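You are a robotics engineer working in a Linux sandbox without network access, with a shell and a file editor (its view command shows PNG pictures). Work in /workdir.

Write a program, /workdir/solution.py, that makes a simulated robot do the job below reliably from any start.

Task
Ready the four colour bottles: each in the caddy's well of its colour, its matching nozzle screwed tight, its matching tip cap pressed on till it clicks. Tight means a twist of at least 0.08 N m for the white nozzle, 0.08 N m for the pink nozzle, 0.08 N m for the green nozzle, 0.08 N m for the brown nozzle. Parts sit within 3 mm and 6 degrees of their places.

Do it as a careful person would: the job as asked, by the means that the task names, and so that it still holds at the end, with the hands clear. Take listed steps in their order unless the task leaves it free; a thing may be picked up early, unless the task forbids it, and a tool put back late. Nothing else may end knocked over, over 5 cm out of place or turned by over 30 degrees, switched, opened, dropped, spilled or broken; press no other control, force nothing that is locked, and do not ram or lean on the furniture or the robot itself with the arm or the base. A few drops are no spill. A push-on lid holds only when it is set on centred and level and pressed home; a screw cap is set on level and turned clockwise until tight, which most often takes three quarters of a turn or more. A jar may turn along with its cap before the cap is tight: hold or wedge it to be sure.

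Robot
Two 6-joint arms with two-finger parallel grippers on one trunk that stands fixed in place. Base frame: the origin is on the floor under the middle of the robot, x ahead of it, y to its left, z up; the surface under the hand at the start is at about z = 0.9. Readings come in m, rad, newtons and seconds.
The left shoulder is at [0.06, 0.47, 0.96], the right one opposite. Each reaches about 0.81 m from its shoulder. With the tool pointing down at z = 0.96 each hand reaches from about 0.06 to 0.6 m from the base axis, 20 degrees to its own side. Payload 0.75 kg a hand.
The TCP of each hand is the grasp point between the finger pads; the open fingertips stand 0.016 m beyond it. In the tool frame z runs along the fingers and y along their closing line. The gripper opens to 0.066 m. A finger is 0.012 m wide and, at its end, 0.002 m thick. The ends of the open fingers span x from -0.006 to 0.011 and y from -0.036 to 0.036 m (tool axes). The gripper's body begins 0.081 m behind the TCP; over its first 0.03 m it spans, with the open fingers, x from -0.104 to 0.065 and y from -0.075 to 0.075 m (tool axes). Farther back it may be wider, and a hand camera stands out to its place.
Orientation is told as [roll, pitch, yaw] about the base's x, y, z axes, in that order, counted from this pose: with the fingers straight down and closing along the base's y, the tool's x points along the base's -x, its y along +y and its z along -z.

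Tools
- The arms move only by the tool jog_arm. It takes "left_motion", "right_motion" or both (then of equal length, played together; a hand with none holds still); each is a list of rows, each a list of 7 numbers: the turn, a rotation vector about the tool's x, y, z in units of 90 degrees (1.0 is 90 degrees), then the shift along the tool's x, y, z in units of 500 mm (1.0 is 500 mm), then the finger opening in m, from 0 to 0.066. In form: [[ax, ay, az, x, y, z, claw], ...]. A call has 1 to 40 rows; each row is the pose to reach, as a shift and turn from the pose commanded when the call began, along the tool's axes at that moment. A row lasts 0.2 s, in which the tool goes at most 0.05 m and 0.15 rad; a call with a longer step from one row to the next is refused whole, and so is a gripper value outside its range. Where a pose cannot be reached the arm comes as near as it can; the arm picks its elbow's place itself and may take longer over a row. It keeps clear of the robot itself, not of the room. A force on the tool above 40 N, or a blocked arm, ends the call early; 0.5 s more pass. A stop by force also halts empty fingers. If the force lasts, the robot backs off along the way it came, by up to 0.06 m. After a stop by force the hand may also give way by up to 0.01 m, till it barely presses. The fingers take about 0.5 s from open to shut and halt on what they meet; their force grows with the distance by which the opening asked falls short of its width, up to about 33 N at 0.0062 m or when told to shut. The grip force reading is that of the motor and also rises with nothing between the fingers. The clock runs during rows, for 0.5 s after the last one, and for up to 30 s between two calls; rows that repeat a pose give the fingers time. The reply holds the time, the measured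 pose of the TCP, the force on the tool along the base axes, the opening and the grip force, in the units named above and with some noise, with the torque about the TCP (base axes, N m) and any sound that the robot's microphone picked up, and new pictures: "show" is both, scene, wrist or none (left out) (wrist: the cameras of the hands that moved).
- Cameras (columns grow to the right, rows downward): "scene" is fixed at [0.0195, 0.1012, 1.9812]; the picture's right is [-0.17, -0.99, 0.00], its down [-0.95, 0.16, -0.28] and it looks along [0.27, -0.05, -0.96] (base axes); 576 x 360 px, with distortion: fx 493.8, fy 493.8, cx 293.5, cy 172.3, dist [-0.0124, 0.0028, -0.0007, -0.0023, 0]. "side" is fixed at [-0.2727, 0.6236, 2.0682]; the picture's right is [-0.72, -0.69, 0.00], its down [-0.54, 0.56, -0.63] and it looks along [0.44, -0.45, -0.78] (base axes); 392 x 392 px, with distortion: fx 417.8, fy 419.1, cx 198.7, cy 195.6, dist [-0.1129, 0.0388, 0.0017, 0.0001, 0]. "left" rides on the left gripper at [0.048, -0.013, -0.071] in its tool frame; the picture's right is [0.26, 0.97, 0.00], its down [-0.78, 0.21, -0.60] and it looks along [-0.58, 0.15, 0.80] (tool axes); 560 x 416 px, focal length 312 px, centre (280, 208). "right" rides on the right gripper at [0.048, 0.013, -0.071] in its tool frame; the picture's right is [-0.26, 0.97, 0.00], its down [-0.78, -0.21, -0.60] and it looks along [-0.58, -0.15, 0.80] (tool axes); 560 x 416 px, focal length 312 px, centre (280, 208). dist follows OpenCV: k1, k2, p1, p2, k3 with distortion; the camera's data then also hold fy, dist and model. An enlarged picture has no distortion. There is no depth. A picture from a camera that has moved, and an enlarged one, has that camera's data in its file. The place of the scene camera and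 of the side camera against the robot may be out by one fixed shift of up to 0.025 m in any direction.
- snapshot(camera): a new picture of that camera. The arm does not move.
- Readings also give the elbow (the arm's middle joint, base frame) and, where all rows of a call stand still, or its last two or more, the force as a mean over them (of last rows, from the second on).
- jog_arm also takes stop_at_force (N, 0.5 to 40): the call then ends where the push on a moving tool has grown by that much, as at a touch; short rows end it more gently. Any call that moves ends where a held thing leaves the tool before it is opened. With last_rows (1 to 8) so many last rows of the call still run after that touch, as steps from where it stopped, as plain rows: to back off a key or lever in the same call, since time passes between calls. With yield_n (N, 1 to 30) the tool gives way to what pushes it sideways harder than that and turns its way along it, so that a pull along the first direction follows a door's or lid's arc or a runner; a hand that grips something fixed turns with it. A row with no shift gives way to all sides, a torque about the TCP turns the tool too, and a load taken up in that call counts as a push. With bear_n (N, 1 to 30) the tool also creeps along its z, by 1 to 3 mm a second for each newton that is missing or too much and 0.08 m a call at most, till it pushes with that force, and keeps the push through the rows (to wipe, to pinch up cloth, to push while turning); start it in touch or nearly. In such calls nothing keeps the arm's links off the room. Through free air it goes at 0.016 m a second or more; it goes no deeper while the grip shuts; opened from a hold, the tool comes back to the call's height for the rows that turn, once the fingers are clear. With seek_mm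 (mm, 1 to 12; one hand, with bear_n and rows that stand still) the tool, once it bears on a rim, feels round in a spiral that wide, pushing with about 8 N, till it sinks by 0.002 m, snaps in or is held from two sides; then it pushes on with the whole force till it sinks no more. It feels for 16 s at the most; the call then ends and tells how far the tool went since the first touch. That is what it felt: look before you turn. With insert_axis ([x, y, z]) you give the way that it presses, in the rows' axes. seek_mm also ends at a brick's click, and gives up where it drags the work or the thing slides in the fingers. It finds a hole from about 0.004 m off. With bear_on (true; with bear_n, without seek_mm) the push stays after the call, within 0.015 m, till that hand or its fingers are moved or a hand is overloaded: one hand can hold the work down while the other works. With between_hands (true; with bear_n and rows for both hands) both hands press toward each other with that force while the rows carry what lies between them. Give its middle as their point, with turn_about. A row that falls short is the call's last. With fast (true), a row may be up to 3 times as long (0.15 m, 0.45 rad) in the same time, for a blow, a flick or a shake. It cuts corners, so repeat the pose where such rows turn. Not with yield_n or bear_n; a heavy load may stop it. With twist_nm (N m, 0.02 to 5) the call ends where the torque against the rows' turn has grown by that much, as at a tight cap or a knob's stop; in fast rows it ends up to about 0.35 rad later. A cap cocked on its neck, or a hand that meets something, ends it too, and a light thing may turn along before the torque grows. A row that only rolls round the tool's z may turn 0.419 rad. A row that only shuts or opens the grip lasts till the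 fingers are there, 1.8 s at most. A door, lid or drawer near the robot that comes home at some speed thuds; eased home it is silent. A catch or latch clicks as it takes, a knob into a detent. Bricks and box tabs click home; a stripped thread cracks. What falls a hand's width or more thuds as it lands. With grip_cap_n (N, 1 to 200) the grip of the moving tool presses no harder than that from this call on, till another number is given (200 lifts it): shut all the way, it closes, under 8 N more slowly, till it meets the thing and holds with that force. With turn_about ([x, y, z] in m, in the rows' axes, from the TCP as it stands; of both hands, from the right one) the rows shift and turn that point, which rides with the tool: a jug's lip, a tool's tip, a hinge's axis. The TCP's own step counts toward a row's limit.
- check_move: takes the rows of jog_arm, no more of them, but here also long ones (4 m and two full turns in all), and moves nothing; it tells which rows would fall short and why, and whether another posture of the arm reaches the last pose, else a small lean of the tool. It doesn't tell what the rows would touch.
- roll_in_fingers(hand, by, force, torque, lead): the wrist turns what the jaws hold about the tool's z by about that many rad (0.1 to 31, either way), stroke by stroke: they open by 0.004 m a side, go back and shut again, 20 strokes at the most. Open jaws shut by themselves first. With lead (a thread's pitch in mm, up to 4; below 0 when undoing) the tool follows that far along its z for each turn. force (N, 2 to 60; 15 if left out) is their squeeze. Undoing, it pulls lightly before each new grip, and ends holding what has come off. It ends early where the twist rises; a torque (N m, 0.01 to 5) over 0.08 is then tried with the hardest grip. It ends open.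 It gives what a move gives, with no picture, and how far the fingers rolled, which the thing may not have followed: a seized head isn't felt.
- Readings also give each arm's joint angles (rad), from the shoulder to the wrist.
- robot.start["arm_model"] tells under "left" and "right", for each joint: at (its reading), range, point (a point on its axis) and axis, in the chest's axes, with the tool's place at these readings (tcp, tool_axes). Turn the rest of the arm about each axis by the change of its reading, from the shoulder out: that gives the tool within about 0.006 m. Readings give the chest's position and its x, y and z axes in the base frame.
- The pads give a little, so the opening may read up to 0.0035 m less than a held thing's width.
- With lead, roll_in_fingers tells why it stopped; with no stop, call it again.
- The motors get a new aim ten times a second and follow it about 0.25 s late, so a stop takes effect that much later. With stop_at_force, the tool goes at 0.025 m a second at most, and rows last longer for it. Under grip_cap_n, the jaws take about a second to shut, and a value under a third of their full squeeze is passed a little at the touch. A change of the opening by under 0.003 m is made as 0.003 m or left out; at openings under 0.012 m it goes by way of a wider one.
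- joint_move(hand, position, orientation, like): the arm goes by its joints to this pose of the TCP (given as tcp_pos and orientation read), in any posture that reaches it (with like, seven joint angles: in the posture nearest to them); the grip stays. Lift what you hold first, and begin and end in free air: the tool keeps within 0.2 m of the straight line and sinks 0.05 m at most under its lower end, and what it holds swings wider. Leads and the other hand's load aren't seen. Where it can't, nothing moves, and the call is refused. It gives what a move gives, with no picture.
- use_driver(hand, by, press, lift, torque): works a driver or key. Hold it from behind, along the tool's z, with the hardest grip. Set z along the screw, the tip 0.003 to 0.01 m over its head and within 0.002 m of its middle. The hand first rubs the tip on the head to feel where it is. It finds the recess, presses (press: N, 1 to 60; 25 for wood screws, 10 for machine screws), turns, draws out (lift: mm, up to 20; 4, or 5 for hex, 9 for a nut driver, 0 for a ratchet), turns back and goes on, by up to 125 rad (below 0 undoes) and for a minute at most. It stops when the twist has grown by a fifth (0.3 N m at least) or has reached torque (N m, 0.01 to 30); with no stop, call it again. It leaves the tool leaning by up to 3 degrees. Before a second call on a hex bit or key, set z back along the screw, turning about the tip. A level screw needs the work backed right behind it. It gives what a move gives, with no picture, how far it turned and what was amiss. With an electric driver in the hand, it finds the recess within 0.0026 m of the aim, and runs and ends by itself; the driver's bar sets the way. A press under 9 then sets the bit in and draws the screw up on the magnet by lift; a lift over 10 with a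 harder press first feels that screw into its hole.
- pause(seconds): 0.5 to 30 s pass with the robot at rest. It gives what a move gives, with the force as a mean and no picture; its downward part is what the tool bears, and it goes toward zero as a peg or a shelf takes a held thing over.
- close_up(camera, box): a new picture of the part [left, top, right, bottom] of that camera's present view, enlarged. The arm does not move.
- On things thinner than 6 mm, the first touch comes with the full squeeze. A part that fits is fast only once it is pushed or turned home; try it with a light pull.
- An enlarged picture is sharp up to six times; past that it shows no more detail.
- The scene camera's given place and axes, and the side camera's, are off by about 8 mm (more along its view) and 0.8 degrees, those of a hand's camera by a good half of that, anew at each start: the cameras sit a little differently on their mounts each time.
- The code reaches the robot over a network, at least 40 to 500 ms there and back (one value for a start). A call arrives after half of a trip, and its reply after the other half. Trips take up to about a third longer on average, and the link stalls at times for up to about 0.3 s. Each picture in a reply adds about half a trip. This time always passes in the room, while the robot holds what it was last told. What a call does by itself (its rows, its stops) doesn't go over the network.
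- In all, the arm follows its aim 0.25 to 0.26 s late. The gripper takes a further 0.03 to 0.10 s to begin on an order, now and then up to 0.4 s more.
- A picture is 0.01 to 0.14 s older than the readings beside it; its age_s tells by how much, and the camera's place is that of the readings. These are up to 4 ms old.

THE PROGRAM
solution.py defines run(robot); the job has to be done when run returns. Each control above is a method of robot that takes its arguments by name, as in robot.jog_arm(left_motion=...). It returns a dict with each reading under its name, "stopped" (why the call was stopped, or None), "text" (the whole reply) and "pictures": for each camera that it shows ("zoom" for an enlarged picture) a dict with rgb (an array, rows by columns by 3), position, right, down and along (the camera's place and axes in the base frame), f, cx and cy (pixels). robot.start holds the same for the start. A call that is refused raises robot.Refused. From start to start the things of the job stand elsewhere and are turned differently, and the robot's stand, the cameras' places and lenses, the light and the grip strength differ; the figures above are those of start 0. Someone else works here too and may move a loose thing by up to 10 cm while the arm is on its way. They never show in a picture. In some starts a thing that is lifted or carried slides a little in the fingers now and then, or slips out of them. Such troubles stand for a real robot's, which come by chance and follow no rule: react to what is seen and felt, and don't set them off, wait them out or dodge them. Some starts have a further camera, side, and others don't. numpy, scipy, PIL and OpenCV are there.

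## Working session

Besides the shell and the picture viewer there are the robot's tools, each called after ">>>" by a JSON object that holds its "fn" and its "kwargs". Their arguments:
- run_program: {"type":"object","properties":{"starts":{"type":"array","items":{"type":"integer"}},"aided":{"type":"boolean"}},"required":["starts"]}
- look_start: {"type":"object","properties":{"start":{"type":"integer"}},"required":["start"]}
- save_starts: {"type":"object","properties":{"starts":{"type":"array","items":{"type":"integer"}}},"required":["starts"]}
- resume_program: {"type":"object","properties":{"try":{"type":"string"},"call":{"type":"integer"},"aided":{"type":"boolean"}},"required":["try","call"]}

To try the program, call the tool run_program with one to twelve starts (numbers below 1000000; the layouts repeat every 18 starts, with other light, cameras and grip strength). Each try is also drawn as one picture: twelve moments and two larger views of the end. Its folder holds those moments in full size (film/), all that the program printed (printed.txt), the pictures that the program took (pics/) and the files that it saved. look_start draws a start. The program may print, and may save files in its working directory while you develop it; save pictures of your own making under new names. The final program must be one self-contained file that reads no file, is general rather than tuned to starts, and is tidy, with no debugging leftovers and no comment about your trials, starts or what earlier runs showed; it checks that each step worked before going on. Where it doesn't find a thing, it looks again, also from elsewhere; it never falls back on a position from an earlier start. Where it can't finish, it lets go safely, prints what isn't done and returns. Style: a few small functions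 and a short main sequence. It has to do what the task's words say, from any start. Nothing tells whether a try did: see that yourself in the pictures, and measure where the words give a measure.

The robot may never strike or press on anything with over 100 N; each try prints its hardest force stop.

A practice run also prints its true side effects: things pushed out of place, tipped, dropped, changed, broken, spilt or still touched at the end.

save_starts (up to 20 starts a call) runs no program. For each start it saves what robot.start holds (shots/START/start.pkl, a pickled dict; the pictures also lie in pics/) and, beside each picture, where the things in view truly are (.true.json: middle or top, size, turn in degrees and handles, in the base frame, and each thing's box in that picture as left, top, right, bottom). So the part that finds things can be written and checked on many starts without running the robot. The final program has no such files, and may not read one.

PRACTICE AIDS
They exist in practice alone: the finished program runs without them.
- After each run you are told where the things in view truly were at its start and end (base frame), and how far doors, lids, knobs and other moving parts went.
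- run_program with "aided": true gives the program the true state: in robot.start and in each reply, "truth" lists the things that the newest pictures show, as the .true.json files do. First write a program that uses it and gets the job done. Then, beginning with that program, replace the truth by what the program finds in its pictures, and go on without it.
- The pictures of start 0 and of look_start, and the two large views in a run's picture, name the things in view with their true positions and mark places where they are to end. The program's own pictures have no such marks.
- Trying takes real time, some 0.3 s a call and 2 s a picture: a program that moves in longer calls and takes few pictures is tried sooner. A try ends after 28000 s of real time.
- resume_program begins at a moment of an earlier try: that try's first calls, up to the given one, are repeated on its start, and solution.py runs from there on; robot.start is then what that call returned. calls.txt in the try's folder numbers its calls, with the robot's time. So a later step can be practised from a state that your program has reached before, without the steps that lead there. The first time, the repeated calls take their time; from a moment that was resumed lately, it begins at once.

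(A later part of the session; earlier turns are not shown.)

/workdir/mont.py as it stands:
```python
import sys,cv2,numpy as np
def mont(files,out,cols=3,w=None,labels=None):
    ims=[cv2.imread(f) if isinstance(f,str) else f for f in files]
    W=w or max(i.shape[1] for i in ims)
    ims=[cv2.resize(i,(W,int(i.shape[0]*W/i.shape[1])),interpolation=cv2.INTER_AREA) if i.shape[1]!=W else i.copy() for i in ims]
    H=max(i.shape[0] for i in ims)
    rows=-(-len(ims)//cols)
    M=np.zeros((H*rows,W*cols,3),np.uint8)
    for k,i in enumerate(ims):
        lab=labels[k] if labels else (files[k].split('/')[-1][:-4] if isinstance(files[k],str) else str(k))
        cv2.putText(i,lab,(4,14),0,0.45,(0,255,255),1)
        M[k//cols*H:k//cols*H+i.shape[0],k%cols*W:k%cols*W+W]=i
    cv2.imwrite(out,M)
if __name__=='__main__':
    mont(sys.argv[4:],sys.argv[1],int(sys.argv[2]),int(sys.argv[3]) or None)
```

```bash
cd /workdir && python3 mont.py v/m.png 4 420 runs/055_start36/d0609* runs/055_start36/d0616* runs/055_start36/d0618* runs/055_start36/d0651*; grep -h "lowered -[2-9]" runs/05[2-5]*/log.txt | sed 's/  */ /g' | cut -c1-130; for s in 51 52; do grep -A22 "INJECT ends" runs/055_start$s/log.txt | grep "INJECT\|lowered\|plan\|observe.*cap" | sed 's/  */ /g' | cut -c1-140; done
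```

```text
 751 1648 lowered -3.6 off [ 0.5 0.4 -2.5] right p [ 323.9 -219.9 924.1] F [ 3.1 -0.7 16.2] M [-0.1 0.05 -0.04] w 18.2
 657 1357 INJECT ends pink tip cap 2
 657 1357 plan pink tip cap left lean 90 roll 0 [ 0.707 -0.707 0. 0.293 0.007 0.906]
 663 1404 observe pink tip cap share 1.00 moved [ 0.3 0. -1.1] 0.2deg est-truth [ 1.4 0.5 -0.6] z0.9060 tilt 90/90
 681 1434 lowered -0.3 off [ 0.3 -0.7 -0.2] left p [298.5 -2.7 920.3] F [ 1.2 -0.2 1.6] M [ 0.03 0.01 -0.03] w 18.3
 684 1438 plan pink tip cap right lean 90 roll 1 None
 689 1457 observe pink tip cap share 1.00 moved [ 2.3 -1.2 -0.2] 0.6deg est-truth [ 1.3 0.8 -0.7] z0.9070 tilt 90/90
 705 1488 lowered 0.2 off [-1. 1.6 -0.7] right p [ 392.7 141. 1060. ] F [ 0.2 -1.1 2. ] M [-0.01 0.01 0.07] w 12.1
 711 1495 INJECT ends white tip cap 4
 711 1495 plan white tip cap right lean 90 roll 0 [-0.707 -0.707 0. 0.307 0.007 0.906]
 714 1532 observe white tip cap share 1.00 moved [-0.1 -0.1 0.2] 0.2deg est-truth [ 0.4 0.3 -0.3] z0.9150 tilt 90/90
 732 1564 lowered 0.4 off [-0.2 0.1 0.4] right p [297.9 2.2 921.9] F [0.2 0.5 0.6] M [-0.08 -0.04 -0.02] w 18.3
 735 1568 plan white tip cap left lean 90 roll 0 None
 740 1587 observe white tip cap share 0.99 moved [-0.6 1.6 -0.9] 0.4deg est-truth [ 1.4 1.6 -0.4] z0.9060 tilt 90/90
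 759 1626 lowered 0.1 off [-0.6 -1. 1.1] left p [ 388.4 207. 1066.6] F [0.8 0.9 2.1] M [0.04 0.04 0.02] w 12.1
 612 1212 INJECT ends pink tip cap 2
 612 1212 plan pink tip cap right lean 90 roll 0 [ 0.707 0.707 0. 0.473 -0.367 0.906]
 616 1248 observe pink tip cap share 1.00 moved [-0.8 0. 0.4] 0.2deg est-truth [-5.6 1.2 0.9] z0.9060 tilt 90/90
 632 1280 lowered 0.2 off [-0.3 0. 0.2] right p [ 476.8 -358.4 919.1] F [ 0. -0.9 3.9] M [-0.01 0.02 0.04] w 18.5
 635 1283 plan pink tip cap right lean 90 roll 0 None
 637 1288 observe pink tip cap share 1.00 moved [-1.2 -0.1 0.9] 1.0deg est-truth [-5.2 0.9 0.4] z0.9070 tilt 90/90
 657 1329 lowered -0.1 off [-1. -0.1 0.8] right p [ 370.9 33.3 1066.6] F [0.6 0.2 2.2] M [-0.04 0.07 0.03] w 12.1
 661 1332 observe pink tip cap share 0.62 moved [-0.5 1. -0. ] 0.0deg est-truth [-6.6 1.2 -0.4] z1.0630 tilt 1/0
 670 1357 observe pink tip cap share 0.99 moved [ 0.7 -1.4 1. ] 0.2deg est-truth [-5.9 0.8 0.6] z1.0630 tilt 0/0
```

View /workdir/v/m.png

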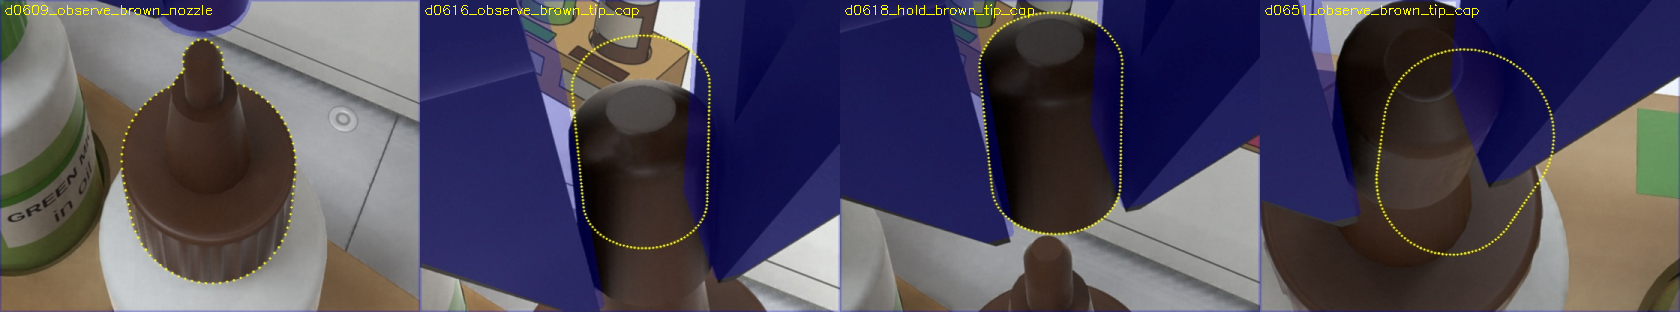

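```bash
cd /workdir && ls && wc -l src/*.py && cat src/h_job.py
```

```text
__pycache__
build.sh
dev
ev.sh
layouts.pkl
lg.sh
mont.py
off.py
old
pics
plot.py
poses.pkl
reach.py
runs
shots
solution.py
src
start0
tools_truth.py
v
  154 src/a_geometry.py
  234 src/b_views.py
  172 src/b_views2.py
  166 src/c_arm.py
   77 src/e_maps.py
  275 src/f_scene.py
  245 src/g_calib.py
  337 src/h_job.py
   12 src/z_main.py
 1672 total


# ---------------------------------------------------------------- moving a part

FEELING = np.array([(0, 0), (2, 0), (-2, 0), (0, 0), (0, 2), (0, -2), (4, 0), (-4, 0)]) / 1000


def close_in(arm, tool):
    """Move straight along the fingers to a pose, having settled short of it."""
    way = unit(tool[:3, 2] - UP / 2)
    arm.settle(backed(tool, 0.03), way, 0.003, 2)
    arm.settle(backed(tool, 0.013), way, 0.001, 3)
    arm.glide(tool, 0.004)


def let_go(scene, arm):
    """Stop pushing, open the fingers as wide as there is room for, and draw them back."""
    arm.ease()
    openings = np.minimum(max(arm.hold.opening, arm.width + 0.005) + np.arange(4) * 0.004, OPEN)
    gaps = np.array([scene.gaps(*bulk(arm, arm.posture, opening)) for opening in openings])
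    arm.grip(openings[(gaps >= np.minimum(gaps[0] - 0.0005, 0.002)).all(1)].max())
    arm.held = None
    arm.glide(backed(arm.tool))
    arm.hold = None


def pick(scene, arm, part, hold):
    """Take a part, after a last look at it, and lift it."""
    planned, tool = part.T, best_way(scene, arm, part, part.T, hold)[1]
    travel(scene, arm, backed(tool), hold.opening)
    if not observe(scene, arm, part):
        part.lose()
        raise Trouble(f"the {part} is no longer where it was")
    arm.hold, arm.heard = copy.copy(hold), ""
    close_in(arm, part.T @ inv(planned) @ tool)
    arm.grip(0)
    if abs(arm.width + 0.001 - hold.width) > 0.003:
        part.lose()
        raise Trouble(f"the fingers missed the {part}")
    arm.held, part.seated, part.turned = part, False, 0
    arm.glide(shifted(arm.tool, UP * 0.03), 0.01)
    check_hold(arm)


def hover(scene, arm, goal, height):
    """Carry the held part to a height above the goal, and see how it then sits in the fingers."""
    for _ in range(2):
        tool = best_way(scene, arm, arm.held, goal, arm.hold)[1]
        if tool is None:
            raise Trouble(f"the {arm.held} cannot be set down as it is held")
        travel(scene, arm, shifted(tool, UP * height))
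        check_hold(arm)
        if angle(arm.held.T[:3, 2], goal[:3, 2]) < 7 * DEG:
            return


def poise(arm, goal, height, *settling):
    """Bring the held part to rest at a height above the goal; returns the tool pose that has it at the goal."""
    R = turn(np.cross((arm.goal @ arm.hold.H)[:3, 2], goal[:3, 2])) @ arm.goal[:3, :3]
    tool = pose(R, goal[:3, 3] - R @ arm.hold.H[:3, 3])
    arm.settle(shifted(tool, UP * height), -UP, *settling)
    arm.held.T = arm.tool @ arm.hold.H
    return tool


def lower(arm, goal, sunk):
    """Lower the held part to the goal, with no push till it is past the rim; returns how far above it it stays."""
    tool = poise(arm, goal, sunk + 0.004)
    arm.glide(shifted(tool, UP * max(sunk - 0.009, 0)), 0.003)
    if arm.tool[2, 3] < arm.goal[2, 3] + 0.0055:
        for force in (0, 4, 8):
            if arm.tool[2, 3] > tool[2, 3] + 0.0012:
                arm.glide(shifted(tool, -UP * 0.001), 0.004, push=-UP * force)
    arm.held.T = arm.tool @ arm.hold.H
    return arm.held.T[2, 3] - goal[2, 3]


def set_down(scene, arm, rest):
    """Set the held part down on the table."""
    hover(scene, arm, rest, 0.02)
    poise(arm, rest, 0.012, 0.003)
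    lower(arm, rest, 0)
    arm.held.T = rest
    let_go(scene, arm)


def set_in(scene, arm):
    """Set the held part into its place and keep hold of it; if it meets a rim, try a little to each side."""
    part, sunk = arm.held, arm.held.shape.sunk
    guess = part.seat and scene.fast(part.seat)
    for tried, (farther, aside) in enumerate(FEELING):
        if tried:
            arm.glide(shifted(arm.tool, UP * 0.015))
        hover(scene, arm, scene.place_of(part), sunk + 0.018)
        poise(arm, scene.place_of(part), sunk + 0.011, 0.003)
        if part.seat:
            part.seat.T = guess
            observe(scene, arm, part.seat, SEATED)
        sight = unit((part.middle - (arm.tool @ arm.mount)[:3, 3]) * [1, 1, 0])
        if lower(arm, shifted(scene.place_of(part), farther * sight + aside * np.cross(UP, sight)), sunk) < 0.004:
            part.T, part.seated = scene.place_of(part), True
            return
    raise Trouble(f"the {part} does not go into its place")


def bring(scene, part):
    """Take a part to its place, by way of the table if need be; returns the arm that has it there."""
    for _ in range(4):
        find(scene, part)
        arm, hold, rest = plan(scene, part)
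        pick(scene, arm, part, hold)
        if rest is None:
            set_in(scene, arm)
            return arm
        set_down(scene, arm, rest)
    raise Trouble(f"the {part} cannot be brought to its place")


def sits(scene, arm, part):
    """Whether a part is seen upright in its place; None if it is not seen at all."""
    place = part.T = scene.place_of(part)
    if not observe(scene, arm, part, RESTING if part.shape is CAP else ASKEW):
        return None
    off, upright = part.middle - part.shape.middle(place), angle(part.T[:3, 2], UP) < 9 * DEG
    return bool(norm(off[:2]) < 0.005 and -0.008 < off[2] < 0.004 and upright)


def confirm(scene, part, *arms):
    """See that a part sits in its place: with these arms as they stand, then with each arm from above."""
    spot, seen = part.middle, None
    for arm in itertools.chain(arms, (look_at(scene, part.shape, spot, arm) for arm in scene.by_distance(spot))):
        verdict = sits(scene, arm, part)
        if verdict:
            return
        seen = seen if verdict is None else part.T
    part.lose()
    part.T = seen
    raise Trouble(f"the {part} does not sit in its place")


def seat(scene, part):
    """Bring a part to its place unless it is there, let go of it, and see that it stays there."""
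    if part.seated:
        return confirm(scene, part)
    arm = bring(scene, part)
    let_go(scene, arm)
    confirm(scene, part, arm)


# ---------------------------------------------------------------- screwing and pressing

THREAD, TIGHT = 540 * DEG, 0.08


def longest_stroke(scene, part):
    """The arm and the hold that turn a nozzle farthest in one go, and the spins that it passes, clockwise."""
    strokes = []
    for arm, hold in itertools.product(scene.arms, [hold for hold in holds(NOZZLE) if hold.lean < 0.8]):
        spins, run, last = -np.arange(70) * 7.9 * DEG, [], None
        for spin in spins:
            tool = spun(scene.fast(part), spin) @ inv(hold.H)
            tools = [tool, backed(tool), shifted(backed(tool), UP * 0.008)]
            cost, q = effort(scene, arm, tools, hold.opening, part), arm.reach(tool)
            run = [] if cost > 4 else (run[-18:] if run and abs(q - last).max() < 0.35 else []) + [(spin, cost)]
            last = q
            if len(run) > 2:
                worth = len(run) - 18 * hold.lean - 2.5 * np.mean([cost for spin, cost in run])
                strokes.append((worth, arm, hold, np.array([spin for spin, cost in run])))
    if not strokes:
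        raise Trouble(f"the {part} cannot be turned from any side")
    return max(strokes, key=lambda stroke: stroke[0])[1:]


def stroke(arm, part, tools, push):
    """Grip, push, turn through the tool poses and open; returns the last one reached and whether the twist rose."""
    miss = tools[0][:3, 3] - arm.tool[:3, 3]
    if norm(miss) > 0.002:
        arm.follow([shifted(tools[0], miss)])
    arm.grip(0)
    if abs(arm.width + 0.001 - arm.hold.width) > 0.003:
        part.turned = 0
        raise Trouble(f"the fingers missed the {part}")
    arm.follow(tools[:1] * 2, push)
    try:
        arm.follow(tools + tools[-1:], push, twist_nm=TIGHT * 1.25)
    except Stopped as stop:
        if "torque grew" not in str(stop):
            raise
    reached, tight = np.argmin([norm(between(arm.tool, T)[:3]) for T in tools]), bool(arm.reply["stopped"])
    arm.ease()
    arm.grip(arm.hold.opening)
    return reached, tight


def screw(scene, part):
    """Turn a nozzle clockwise till it is tight, pressing the bottle into its well so that it cannot turn along."""
    arm, hold, spins = longest_stroke(scene, part)

    def tool(spin, turned):
        rise = 0.002 + NOZZLE.draw * max(1 - turned / THREAD, 0)
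        return spun(shifted(scene.fast(part), UP * rise), spin) @ inv(hold.H)

    travel(scene, arm, backed(tool(spins[0], part.turned)), hold.opening)
    observe(scene, arm, part)
    arm.hold, limit, stops, reached = hold, max(part.turned, THREAD) + 450 * DEG, 0, 0
    close_in(arm, tool(spins[0], part.turned))
    while stops < (2 if part.turned > 0.9 * THREAD else 4) and part.turned < limit:
        arm.follow([tool(spin, part.turned) for spin in spins[reached::-1]])
        push = (scene.caddy[:3, 0] / 5 - UP) * np.interp(part.turned / THREAD, (0.6, 1, 1.6), (15, 19, 25))
        reached, tight = stroke(arm, part, [tool(spin, part.turned + spins[0] - spin) for spin in spins], push)
        part.turned, stops = part.turned + spins[0] - spins[reached], (stops * (reached < 4) + 1) * tight
    let_go(scene, arm)
    part.T = scene.fast(part)
    drawn = observe(scene, arm, part) and part.T[2, 3] < scene.fast(part)[2, 3] + NOZZLE.draw / 2
    if stops < 2 or not (drawn or part.turned > 0.9 * THREAD):
        raise Trouble(f"the {part} is not tight yet")


def press(arm, slip):
    """Push straight down, harder and harder, till a click is heard or the hand sinks by slip."""
    tool = arm.tool
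    for force in (9, 14, 17, 20, 23, 27, 32):
        if "snap" not in arm.heard and arm.tool[2, 3] > tool[2, 3] - slip:
            arm.follow([tool] * 3, -UP * force)
    arm.ease()
    return "snap" in arm.heard


def press_top(scene, part):
    """Press on a cap with a level face of the shut fingers, which keeps it from tilting, till it clicks."""
    faces = [Hold((CAP.length + 0.0064, 0, 0.008, 0.03), 78 * DEG, 0), Hold((CAP.length, 0, 0, 0.03), 0, 0, 0.5),
             Hold((CAP.length + 0.0076, 0, 0.009, 0.03), 71 * DEG, np.pi, 1)]
    ways = costs(scene, part, scene.fast(part), itertools.product(scene.arms, faces))
    if not ways:
        raise Trouble(f"the {part} cannot be pressed")
    arm, hold = sorted(ways, key=ways.get)[part.presses % len(ways)]
    tool, before = best_way(scene, arm, part, scene.fast(part), hold)[1], CAP.middle(scene.fast(part))
    travel(scene, arm, shifted(tool, UP * 0.022), hold.opening)
    observe(scene, arm, part)
    tool = shifted(tool, part.middle - before)
    arm.grip(0)
    arm.hold, arm.heard, part.presses = hold, "", part.presses + 1
    arm.settle(shifted(tool, UP * 0.014), -UP, 0.003)
    arm.settle(shifted(tool, UP * 0.006), -UP)
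    arm.glide(shifted(tool, -UP * 0.002), 0.003)
    clicked = press(arm, 0.008)
    arm.glide(shifted(arm.tool, UP * 0.02))
    let_go(scene, arm)
    if not clicked:
        raise Trouble(f"the {part} did not click")


# ---------------------------------------------------------------- the job

def ready_bottle(scene, part):
    follow_caddy(scene)
    seat(scene, part)


def ready_nozzle(scene, part):
    if part.turned < 90 * DEG:
        seat(scene, part)
    screw(scene, part)


def ready_cap(scene, part):
    if part.seated:
        confirm(scene, part)
    else:
        arm = bring(scene, part)
        clicked = press(arm, 0.004)
        part.seated = clicked or bool(sits(scene, arm, part))
        if not part.seated:
            raise Trouble(f"the {part} is not on the nozzle's tip")
        let_go(scene, arm)
        if clicked:
            return
    press_top(scene, part)


def put_aside(scene, arm):
    """Set the held part down on a free spot, in whatever way suits the hold."""
    part = arm.held
    arm.glide(shifted(arm.tool, UP * 0.03))
    check_hold(arm)
    rests = [part.shape.resting(spot, tilt, azimuth * DEG) for spot in free_spots(scene, part)
             for tilt in part.shape.tilts[:2] for azimuth in range(0, 360, 45 if tilt else 360)]
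    if not rests:
        raise Trouble(f"there is no room for the {part}")
    set_down(scene, arm, min(rests, key=lambda T: best_way(scene, arm, part, T, arm.hold)[0] + 3 * angle(T[:3, 2], UP)))


def unload(scene, arm):
    """Put aside what a hand still holds, or note it as dropped; a nozzle on the neck would lift its bottle along."""
    part = arm.held
    part.T, place = arm.tool @ arm.hold.H, scene.place_of(part)

    def over_place():
        return norm((part.middle - place[:3, 3])[:2]) < 0.012

    if arm.gripping and not (part.shape is NOZZLE and over_place() and part.T[2, 3] < place[2, 3] + NOZZLE.sunk):
        try:
            put_aside(scene, arm)
        except Trouble as trouble:
            print(trouble)
    if over_place():
        part.T, part.seated = place, True
    else:
        part.lose()


def recover(scene):
    """After a mishap, free the hands."""
    for arm in scene.arms:
        if arm.held and not arm.held.seated:
            unload(scene, arm)
        if arm.hold:
            let_go(scene, arm)


def attempt(scene, step, *things, tries=3):
    """Do a step, recovering and trying again after a mishap; tells whether it worked."""
    for _ in range(tries):
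        try:
            recover(scene)
            step(scene, *things)
            return True
        except Exception as trouble:
            print(trouble)
            if "force" in str(trouble):
                scene.bumps += [arm.tool for arm in scene.arms]
    return False


def park(scene):
    for arm in scene.arms:
        travel(scene, arm, arm.home, OPEN)
```

```bash
cd /workdir && cat src/z_main.py src/c_arm.py src/f_scene.py
```

```text
def run(robot):
    scene = Scene(robot)
    if attempt(scene, calibrate, tries=2) and attempt(scene, take_stock, tries=2):
        for shape, step in ((BOTTLE, ready_bottle), (NOZZLE, ready_nozzle), (CAP, ready_cap)):
            for part in [scene.parts[shape, colour] for colour in COLOURS[::-1]] * 3:
                if not part.done and (part.seat is None or part.seat.done or part.seat.turned > THREAD):
                    part.done = attempt(scene, step, part)
    attempt(scene, park)
    undone = [str(part) for part in scene.parts.values() if not part.done]
    print("Not done: " + ", ".join(undone) if undone else "All four bottles are ready.")


# ---------------------------------------------------------------- an arm

OPEN = 0.066
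FRICTION = np.array([0.003, 0.007, 0.006, 0.002, 0.002, 0.002])


class Arm:
    """One arm: its calibration, where its tool truly is, and its moves."""

    def __init__(self, robot, side):
        self.robot, self.side, self.sign = robot, side, 1 if side == "right" else -1
        self.shoulder = np.add(robot.start["chest position"], robot.start["arm_model"][side]["point"][1])
        self.signs = np.array([self.sign, 1, 1, self.sign, 1, self.sign])
        look = unit([-0.5767, -0.1529 * self.sign, 0.8025])
        right = unit(np.cross([-0.7757, -0.2056 * self.sign, -0.5966], look))
        self.mount = pose(np.stack([right, np.cross(look, right), look], 1), [0.04804, 0.01275 * self.sign, -0.0709])
        lens = robot.start["pictures"][side]
        ahead = np.subtract(lens["position"], robot.start[side + "_tcp_pos"]) @ lens["along"] - self.mount[:3, 3] @ look
        self.listed_mount = shifted(self.mount, look * ahead * (abs(ahead) > 0.001))
        self.home = pose(leaning(0, 0), [0.27, -0.47 * self.sign, 1.17])
        self.offsets, self.biases, self.gains = np.zeros(11), [], 1.0
        self.opening, self.held, self.hold, self.heard = OPEN, None, None, ""
        self.read(robot.start)
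        self.relax()

    def read(self, reply):
        self.reply, value = reply, lambda name: np.array(reply[f"{self.side}_{name}"])
        self.joints = value("joint angles")[[0, 1, 3, 4, 5, 6]] * self.signs
        self.width = float(value("gripper_width"))
        self.heard += "".join(reply["text"].split("heard")[1:])
        self.reading = pose(Rotation.from_euler("xyz", value("orientation")).as_matrix() @ np.diag([-1, 1, -1]),
                            value("tcp_pos"))
        if self.side in reply.get("pictures", {}):
            self.biases.append(between(self.reading, self.tool_of(reply["pictures"][self.side])))
        if self.biases:
            self.reading = nudged(self.reading, np.mean(self.biases, 0))

    def relax(self):
        """Take the command to be where the arm now hangs, as it is after a stop."""
        self.aim = forward(self.shoulder, self.joints - sag(self.shoulder, self.joints))
        self.goal, self.lead, self.trim = self.tool, np.zeros(6), np.zeros(3)

    def tool_of(self, picture):
        return camera_pose(picture) @ inv(self.listed_mount)

    def base(self, offsets):
        return pose(turn(np.r_[offsets[6:8], 0]), self.shoulder + offsets[8:]) @ pose(p=-self.shoulder)

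    def corrected(self, reading, joints, offsets):
        """The true pose for a reading, given the errors of the six joints and of the arm's base."""
        return (self.base(offsets) @ forward(self.shoulder, joints + offsets[:6])
                @ inv(forward(self.shoulder, joints)) @ reading)

    @property
    def tool(self):
        return self.corrected(self.reading, self.joints, self.offsets)

    @property
    def posture(self):
        return self.joints + self.offsets[:6]

    @property
    def gripping(self):
        return self.opening == 0 and self.width > 0.6 * self.hold.width and "left the tool" not in self.reply["text"]

    def reach(self, T):
        return inverse(self.shoulder, inv(self.base(self.offsets)) @ T)

    def tool_at(self, q):
        return self.base(self.offsets) @ forward(self.shoulder, q)

    def leeway(self, q):
        return min(leeway(q), leeway(q - self.offsets[:6]))

    def command(self, T, push=np.zeros(3)):
        """The joint angles to ask for so that the tool truly comes to T and pushes with a force."""
        q = self.reach(shifted(T, self.trim))
        return q - self.offsets[:6] - sag(self.shoulder, q) + windup(self.shoulder, q, push)

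    def send(self, aims, **options):
        """Jog through commanded poses."""
        aims = [T for A, B in zip([self.aim] + aims, aims) for T in line(A, B, 0.045, 0.14)]
        for start in range(0, len(aims), 21):
            steps = [inv(self.aim) @ T for T in aims[start:start + 21]]
            rows = [[*rotvec(S[:3, :3]) / (90 * DEG), *S[:3, 3] / 0.5, self.opening] for S in steps]
            self.read(self.robot.jog_arm(**{self.side + "_motion": np.array(rows).tolist()}, **options))
            self.aim = self.aim @ steps[-1]
            if self.reply["stopped"]:
                self.relax()
                raise Stopped(f"the {self.side} arm was {self.reply['stopped']}")

    def follow(self, path, push=np.zeros(3), **options):
        """Move through these true poses, leading each joint by its friction."""
        commands, aims = [self.command(self.goal)] + [self.command(T, push) for T in path], []
        for last, q in zip(commands, commands[1:]):
            self.lead = np.clip(self.lead + 4 * (q - last), -FRICTION, FRICTION)
            aims.append(forward(self.shoulder, q + self.lead))
        self.goal = path[-1]
        self.send(aims, **options)

    def glide(self, goal, step=0.012, **options):
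        self.follow(line(self.goal, goal, step, 0.11), **options)

    def ease(self):
        """Stop pushing, and stay where the tool has come to."""
        self.goal = self.tool
        self.follow([self.goal] * 2)

    def settle(self, goal, way, tolerance=0.0007, tries=5):
        """Run up to the goal along a way, always alike so that the joints' friction repeats, till the miss is gone."""
        for length in (0.012, 0.018, 0.024, 0.03):
            run = self.command(goal) - self.command(shifted(goal, -way * length))
            run = np.copysign(np.maximum(abs(run), 3 * FRICTION) + 2 * FRICTION, run)
            if self.tool_at(self.reach(goal) - run)[2, 3] > goal[2, 3] + 0.008:
                break
        for _ in range(tries):
            self.goal, self.lead = goal, np.copysign(FRICTION, run)
            q = self.command(goal) + self.lead
            self.send([forward(self.shoulder, q - run * back) for back in (1, 1, 0.6, 0.3, 0.1, 0)])
            miss = goal[:3, 3] - self.tool[:3, 3]
            self.trim = np.clip(self.trim + miss * (0.9 if norm(miss) > 0.002 else 0.5), -0.012, 0.012)
            if norm(np.cross(miss, way)) < tolerance and abs(miss @ way) < 2.5 * tolerance:
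                return

    def swing(self, goal):
        """Go to a pose by the joints, into the usual posture."""
        q = self.command(goal)
        T = forward(self.shoulder, q)
        angles = Rotation.from_matrix(T[:3, :3] * [-1, 1, -1]).as_euler("xyz")
        self.read(self.robot.joint_move(hand=self.side, position=T[:3, 3].tolist(), orientation=angles.tolist(),
                                        like=np.insert(q * self.signs, 2, 0).tolist()))
        self.aim, self.goal = T, goal

    def grip(self, opening, **options):
        self.opening = opening
        self.send([self.aim] * 2, **options)

    def view(self, picture):
        tool = self.corrected(self.tool_of(picture), self.joints, self.offsets)
        view = View(picture, tool @ self.mount, self.gains)
        hide_fingers(view, tool, self.width)
        view.arm, view.reading, view.joints = self, self.tool_of(picture), self.joints
        return view

    def look(self):
        return self.view(self.robot.snapshot(camera=self.side)["pictures"][self.side])

    def zoom(self, points):
        """An enlarged picture of where these points lie."""
        lens = self.robot.start["pictures"][self.side]
        pixels, size = View(lens, self.tool @ self.mount).project(points), np.array(np.shape(lens["rgb"])[1::-1])
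        low, high = np.clip(pixels.min(0), 0, size), np.clip(pixels.max(0), 0, size)
        half = size / 2 * np.clip(((high - low + 30) / size).max(), 1 / 5, 1)
        middle = np.clip((low + high) / 2, half, size - half)
        box = np.r_[middle - half, middle + half].round().astype(int).tolist()
        return self.view(self.robot.close_up(camera=self.side, box=box)["pictures"]["zoom"])

    def vantages(self, eye, target):
        """Tool poses, handiest first, that put the camera at eye with the target clear of the fingers."""
        ray = frame(self.mount[:3, :3] @ [0, -0.15, 1], self.mount[:3, 3])
        poses = [frame(np.subtract(target, eye), eye) @ pose(turn(UP * spin)) @ inv(ray)
                 for spin in np.arange(0, 360, 15) * DEG]
        return sorted((T for T in poses if self.leeway(self.reach(T)) > 0.12),
                      key=lambda T: norm(self.reach(T)[3:] - self.joints[3:]) + abs(self.reach(T)[3]))


# ---------------------------------------------------------------- what is where

def slab(front, back, counts):
    """Points that fill the solid between two rectangles, each (x0, x1, y0, y1, z) in mm."""
    layers = [np.add(front, np.subtract(back, front) * t ** 1.6) for t in np.linspace(0, 1, counts[2])]
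    return np.array([(x, y, z) for x0, x1, y0, y1, z in layers
                     for x in np.linspace(x0, x1, counts[0]) for y in np.linspace(y0, y1, counts[1])]) / 1000


FINGER = np.vstack([slab((-2, 7.8, 0, 2.3, 16.3), (-16, 19, 5, 25, -37), (3, 2, 8)),
                    slab((-24, 28, 6, 26, -48), (-30, 22, 7, 28, -68), (3, 2, 2))])
PALM = np.vstack([slab((-27, 24, -75, 75, -78), (-27, 24, -75, 75, -105), (4, 9, 2)),
                  slab((40, 65, -26, 26, -74), (40, 65, -26, 26, -97), (2, 4, 2)),
                  slab((-106, -70, -24, 24, -86), (-112, -40, -24, 24, -128), (4, 4, 3)),
                  slab((-30, 24, -24, 24, -125), (-35, 35, -35, 35, -230), (3, 3, 5))])
CADDY_BOX = np.array(list(itertools.product((-0.5, 0.5), (-0.5, 0.5), (-1, 0)))) * CADDY_SIZE


def bulk(arm, q, opening):
    """Points on the hand and forearm in this posture, and the room that each of them wants."""
    T, elbow, wrist = forward(arm.shoulder, q, links=True)
    hand = np.vstack([FINGER + Y * opening / 2, (FINGER + Y * opening / 2) * [1, -1, 1], PALM])
    points = np.vstack([apply(T, hand), np.linspace(wrist, elbow, 6)])
    return apply(arm.base(arm.offsets), points), np.r_[np.minimum((FINGER_END[2] - hand[:, 2]) / 12, 0.008), [0.05] * 6]


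class Part:
    """A bottle, nozzle or tip cap; its pose is None while it is not known."""

    def __init__(self, shape, colour, seat):
        self.shape, self.colour, self.seat = shape, colour, seat
        self.T, self.last_seen, self.seated, self.done = None, None, False, False
        self.turned, self.presses = 0, 0

    def __str__(self):
        return f"{self.colour} {self.shape.name}"

    @property
    def middle(self):
        return self.shape.middle(self.T)

    def expected_in(self, view):
        if self.shape is not BOTTLE:
            view.expect(self.colour)
        return view

    def lose(self):
        self.T, self.last_seen, self.seated, self.done, self.turned = None, self.middle, False, False, 0


class Scene:
    """The arms, the caddy, the parts, and maps of everything else."""

    def __init__(self, robot):
        self.arms = [Arm(robot, "right"), Arm(robot, "left")]
        self.caddy, self.edges, self.parts, self.bumps = None, None, {}, []
        self.boards = np.zeros(GRID.shape[:2], np.uint8)
        self.clutter = np.ones(GRID.shape[:2]), np.zeros(GRID.shape[:2])
        for colour in COLOURS:
            seat = None
            for shape in (BOTTLE, NOZZLE, CAP):
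                seat = self.parts[shape, colour] = Part(shape, colour, seat)

    @property
    def front(self):
        """An x from which on there is table."""
        return GRID[self.boards > 0][:, 0].min() if self.boards.any() else self.caddy[0, 3] - 0.1

    def known(self, but=None):
        return [part for part in self.parts.values() if part.T is not None and part is not but]

    def other(self, arm):
        return self.arms[self.arms[0] is arm]

    def by_distance(self, point):
        return sorted(self.arms, key=lambda arm: norm(arm.shoulder - point))

    def floor(self, points):
        return TABLE + BOARD * self.boards[cells(points)]

    def from_caddy(self, points):
        """How far the points lie beside the caddy."""
        return norm(np.maximum(abs(apply(inv(self.caddy), points)) - CADDY_SIZE / 2, 0)[..., :2], axis=-1)

    def ground(self, point):
        """The height at which a thing rests at this point."""
        return self.floor(point) if self.from_caddy(point) else self.caddy[2, 3]

    def place_of(self, part):
        """The pose at which a part is to be set down."""
        top = (apply(self.caddy, WELLS[part.colour]) if part.seat is None
               else apply(part.seat.T, UP * part.seat.shape.length))
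        return pose(p=top - UP * part.shape.sunk)

    def fast(self, part):
        """The pose of a seated part when it and all below it are fast."""
        below = self.caddy[2, 3] if part.seat is None else self.fast(part.seat)[2, 3] + part.seat.shape.length
        return pose(p=[*part.middle[:2], below - part.shape.sunk - part.shape.draw])

    def gaps(self, points, wanted, but=None):
        """The least gaps, beyond what is wanted, from these points to the clutter, table, caddy and each part."""
        side, top = (layer[cells(points)] for layer in self.clutter)
        gaps = [(np.maximum(side, points[:, 2] - top) - wanted).min(),
                (points[:, 2] + 0.0005 - self.floor(points) - wanted).min() * 4, 1]
        if self.caddy is not None:
            local = apply(inv(self.caddy), points) + UP * CADDY_SIZE[2] / 2
            gaps[2] = ((abs(local) - CADDY_SIZE / 2).max(1) - wanted).min()
        for part in self.known(but):
            near = norm(points - part.T[:3, 3], axis=1) < part.shape.length + wanted + 0.04
            gaps.append((part.shape.distance(part.T, points[near]) - wanted[near]).min() if near.any() else 1)
        return np.array(gaps)

    def crowding(self, gaps, but):
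        """The cost of these gaps. Things whose bounds are only guessed or that would roll aside may be overlapped."""
        firm = np.array([False, True, True] + [part.seated or part.shape is BOTTLE for part in self.known(but)])
        if gaps[firm].min() < -0.003:
            return np.inf
        return 6 * np.exp(-max(gaps.min(), 0) / 0.003) + np.maximum(-gaps, 0) @ np.where(firm, 3000, 700)

    def mask(self, view, part):
        """Hide in a view what stands in front of a part."""
        eye = view.T[:3, 3]
        for other in self.known(part):
            if other is not part.seat and (other.seat is part and other.seated
                                           or norm(other.middle - eye) < norm(part.middle - eye)):
                other.shape.hide(view, other.T)
        if part.shape is BOTTLE and part.seated:
            view.hide(apply(part.T, BOTTLE.pieces[0].clip(None, [1, 1, BOTTLE.sunk + 0.004])))
        return view


# ---------------------------------------------------------------- planning

BACK_OFF = 0.045


def backed(tool, by=BACK_OFF):
    return tool @ pose(p=-UP * by)


def spun(T, spin):
    return T @ pose(turn(UP * spin))


class Hold:
    """A way to hold a shape: the fingers close across its axis and lean away from it. H is its pose in the tool."""

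    def __init__(self, grip, lean, roll, rank=0):
        height, self.width, depth, self.opening = grip
        self.H = inv(pose(leaning(0, lean, roll), UP * height) @ pose(p=UP * depth - FINGER_END))
        self.lean, self.cost = lean, 0.5 * lean + 2.5 * rank


def holds(shape):
    return [Hold(grip, lean * DEG, roll, rank) for rank, grip in enumerate(shape.grips)
            for lean in range(0, 121, 15) for roll in (0, np.pi)]


def end_holds(shape):
    """Holds by the two ends, which only serve to get a cap out of a tight spot."""
    return [Hold((CAP.length / 2, CAP.length, 0.0035, 0.028), 90 * DEG, roll * DEG, 1)
            for roll in (90, -90) if shape is CAP]


def effort(scene, arm, tools, opening, part):
    """What it costs to work at these tool poses: much near things and limits, endless where it cannot be done."""
    postures = [arm.reach(T) for T in tools]
    slack = min(map(arm.leeway, postures))
    if slack < 0.04:
        return np.inf
    gaps = np.min([scene.gaps(*bulk(arm, q, opening), part) for q in postures[:2]], 0)
    bumps = sum(norm(between(tools[0], bump) * [1, 1, 1, 7, 7, 7]) < 0.6 for bump in scene.bumps)
    return scene.crowding(gaps, part) + 2 * np.exp(-slack / 0.15) + 0.15 * abs(postures[0][3]) + 15 * bumps


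def best_way(scene, arm, part, T, hold):
    """The cheapest tool pose at which the arm has the part, at pose T, in this hold; and its cost."""
    tools = [spun(T, spin) @ inv(hold.H) for spin in np.arange(0, 360, 15) * DEG]
    ways = [(effort(scene, arm, [G, backed(G), shifted(G, UP * (part.shape.sunk + 0.018))], hold.opening, part), G)
            for G in tools if G[2, 2] < 0.1]
    return min(ways, key=lambda way: way[0], default=(np.inf, None))


def costs(scene, part, T, choices):
    """The cost of each (arm, hold) that works for the part at pose T."""
    ways = {(arm, hold): best_way(scene, arm, part, T, hold)[0] + hold.cost for arm, hold in choices}
    return {choice: cost for choice, cost in ways.items() if cost < np.inf}


def best_move(start, end):
    return min(((start[choice] + end[choice], choice) for choice in start if choice in end),
               key=lambda move: move[0], default=(np.inf, None))


def free_spots(scene, part):
    """Level places with much room around them, for both arms and near the part."""
    spots = GRID[::10, ::10].reshape(-1, 3) + UP * TABLE
    spots = spots[(spots[:, 0] > scene.front + 0.02) & (abs(spots[:, 1]) < 0.55) & (spots[:, 0] < 0.55)]
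    ring = np.array([heading(a) for a in np.arange(8) * 45 * DEG]) * (part.shape.length / 4 + 0.015)
    spots = [p + UP * (scene.floor(p) - TABLE) for p in spots if np.ptp(scene.floor(p + ring)) == 0]
    rooms = [scene.gaps(p + UP * np.array([[0.02], [0.1]]), np.zeros(2), part).min() for p in spots]
    chosen = []
    for span in (lambda p: max(norm(p - arm.shoulder) for arm in scene.arms), lambda p: norm(p - part.middle) / 2):
        ranked = sorted((span(p) - 1.5 * min(room, 0.07), k) for k, (p, room) in enumerate(zip(spots, rooms))
                        if room > part.shape.radius + 0.02)
        count = len(chosen) + 3
        for _, k in ranked:
            if len(chosen) < count and all(norm(spots[k] - p) > 0.05 for p in chosen):
                chosen.append(spots[k])
    return chosen


def plan(scene, part):
    """The next move for a part: the arm, the hold, and a resting pose if it cannot go straight to its place."""
    usual = holds(part.shape)
    start = costs(scene, part, part.T, itertools.product(scene.arms, usual + end_holds(part.shape)))
    end = costs(scene, part, scene.place_of(part), itertools.product(scene.arms, usual))
    cost, choice = best_move(start, end)
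    best, spots = (cost, choice, None), free_spots(scene, part) if cost > 7 else []
    for tilt in part.shape.tilts[:1 if part.shape is BOTTLE else 2]:
        for spot, azimuth in itertools.product(spots, np.arange(0, 360, 45 if tilt else 360) * DEG):
            if best[0] > 12 or not tilt:
                rest = part.shape.resting(spot, tilt, azimuth)
                cost, choice = best_move(start, costs(scene, part, rest, start))
                if cost + 3 < best[0]:
                    cost += 2 + best_move(costs(scene, part, rest, end), end)[0]
                    best = min(best, (cost, choice, rest), key=lambda move: move[0])
    if best[1] is None:
        raise Trouble(f"there is no way to move the {part}")
    return *best[1], best[2]


def route(arm, start, end, height):
    """Postures from start to end, by the joints, with the shoulder raising the tool to this height on the way."""
    def raised(q):
        p = arm.tool_at(q)[:3, 3]
        most = np.eye(6)[1] * max(height - p[2], 0) / max(norm((p - arm.shoulder)[:2]), 0.2)
        return next((r for r in np.linspace(q - most, q, 12) if leeway(r) >= min(leeway(q), 0.12)), q)

    corners, path = [start, raised(start), raised(end), end], []
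    for a, b in zip(corners, corners[1:]):
        count = int(norm((b - a) * [0.55, 0.55, 0.45, 0.3, 0.33, 0.27]) / (0.018 if arm.held else 0.032) + 0.99)
        path += [*np.linspace(a, b, count + 1)[1:], b] if count else []
    return path or [end]


def travel(scene, arm, goal, opening=None):
    """Take the hand, and what it holds, to a pose by the lowest route that stays clear of everything."""
    if norm(scene.other(arm).tool[:3, 3] - scene.other(arm).home[:3, 3]) > 0.05 and goal is not arm.home:
        travel(scene, scene.other(arm), scene.other(arm).home)
    start, end, routes = arm.posture, arm.reach(goal), []
    if arm.leeway(end) < 0:
        raise Trouble(f"the {arm.side} arm cannot reach {goal[:3, 3].round(3)}")
    arm.opening, arm.trim = arm.opening if opening is None else opening, np.zeros(3)

    def spare(q):
        points, wanted = bulk(arm, q, max(arm.width, arm.opening))
        if arm.held:
            load = apply(arm.tool_at(q) @ arm.hold.H, arm.held.shape.points[::4])
            points, wanted = np.vstack([points, load]), np.r_[wanted, np.zeros(len(load))]
        along = min(norm(arm.tool_at(q)[:3, 3] - T[:3, 3]) for T in (arm.tool, goal))
        return scene.gaps(points, wanted + min(along / 4, 0.025), arm.held)

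    enough = np.minimum(spare(start), spare(end)).clip(None, 0) - 0.002
    for height in (0, 0.98, 1.04, 1.1, 1.16, 1.22, 1.28, 1.34):
        path = route(arm, start, end, height)
        routes.append((min((spare(q) - enough).min() for q in path), path))
        if routes[-1][0] > 0:
            break
    arm.follow([arm.tool_at(q) for q in max(routes, key=lambda entry: entry[0])[1]])
    if norm(between(arm.tool, goal)[3:]) > 0.03:
        arm.swing(arm.home)
        raise Trouble(f"the {arm.side} arm did not get to {goal[:3, 3].round(3)}")
```

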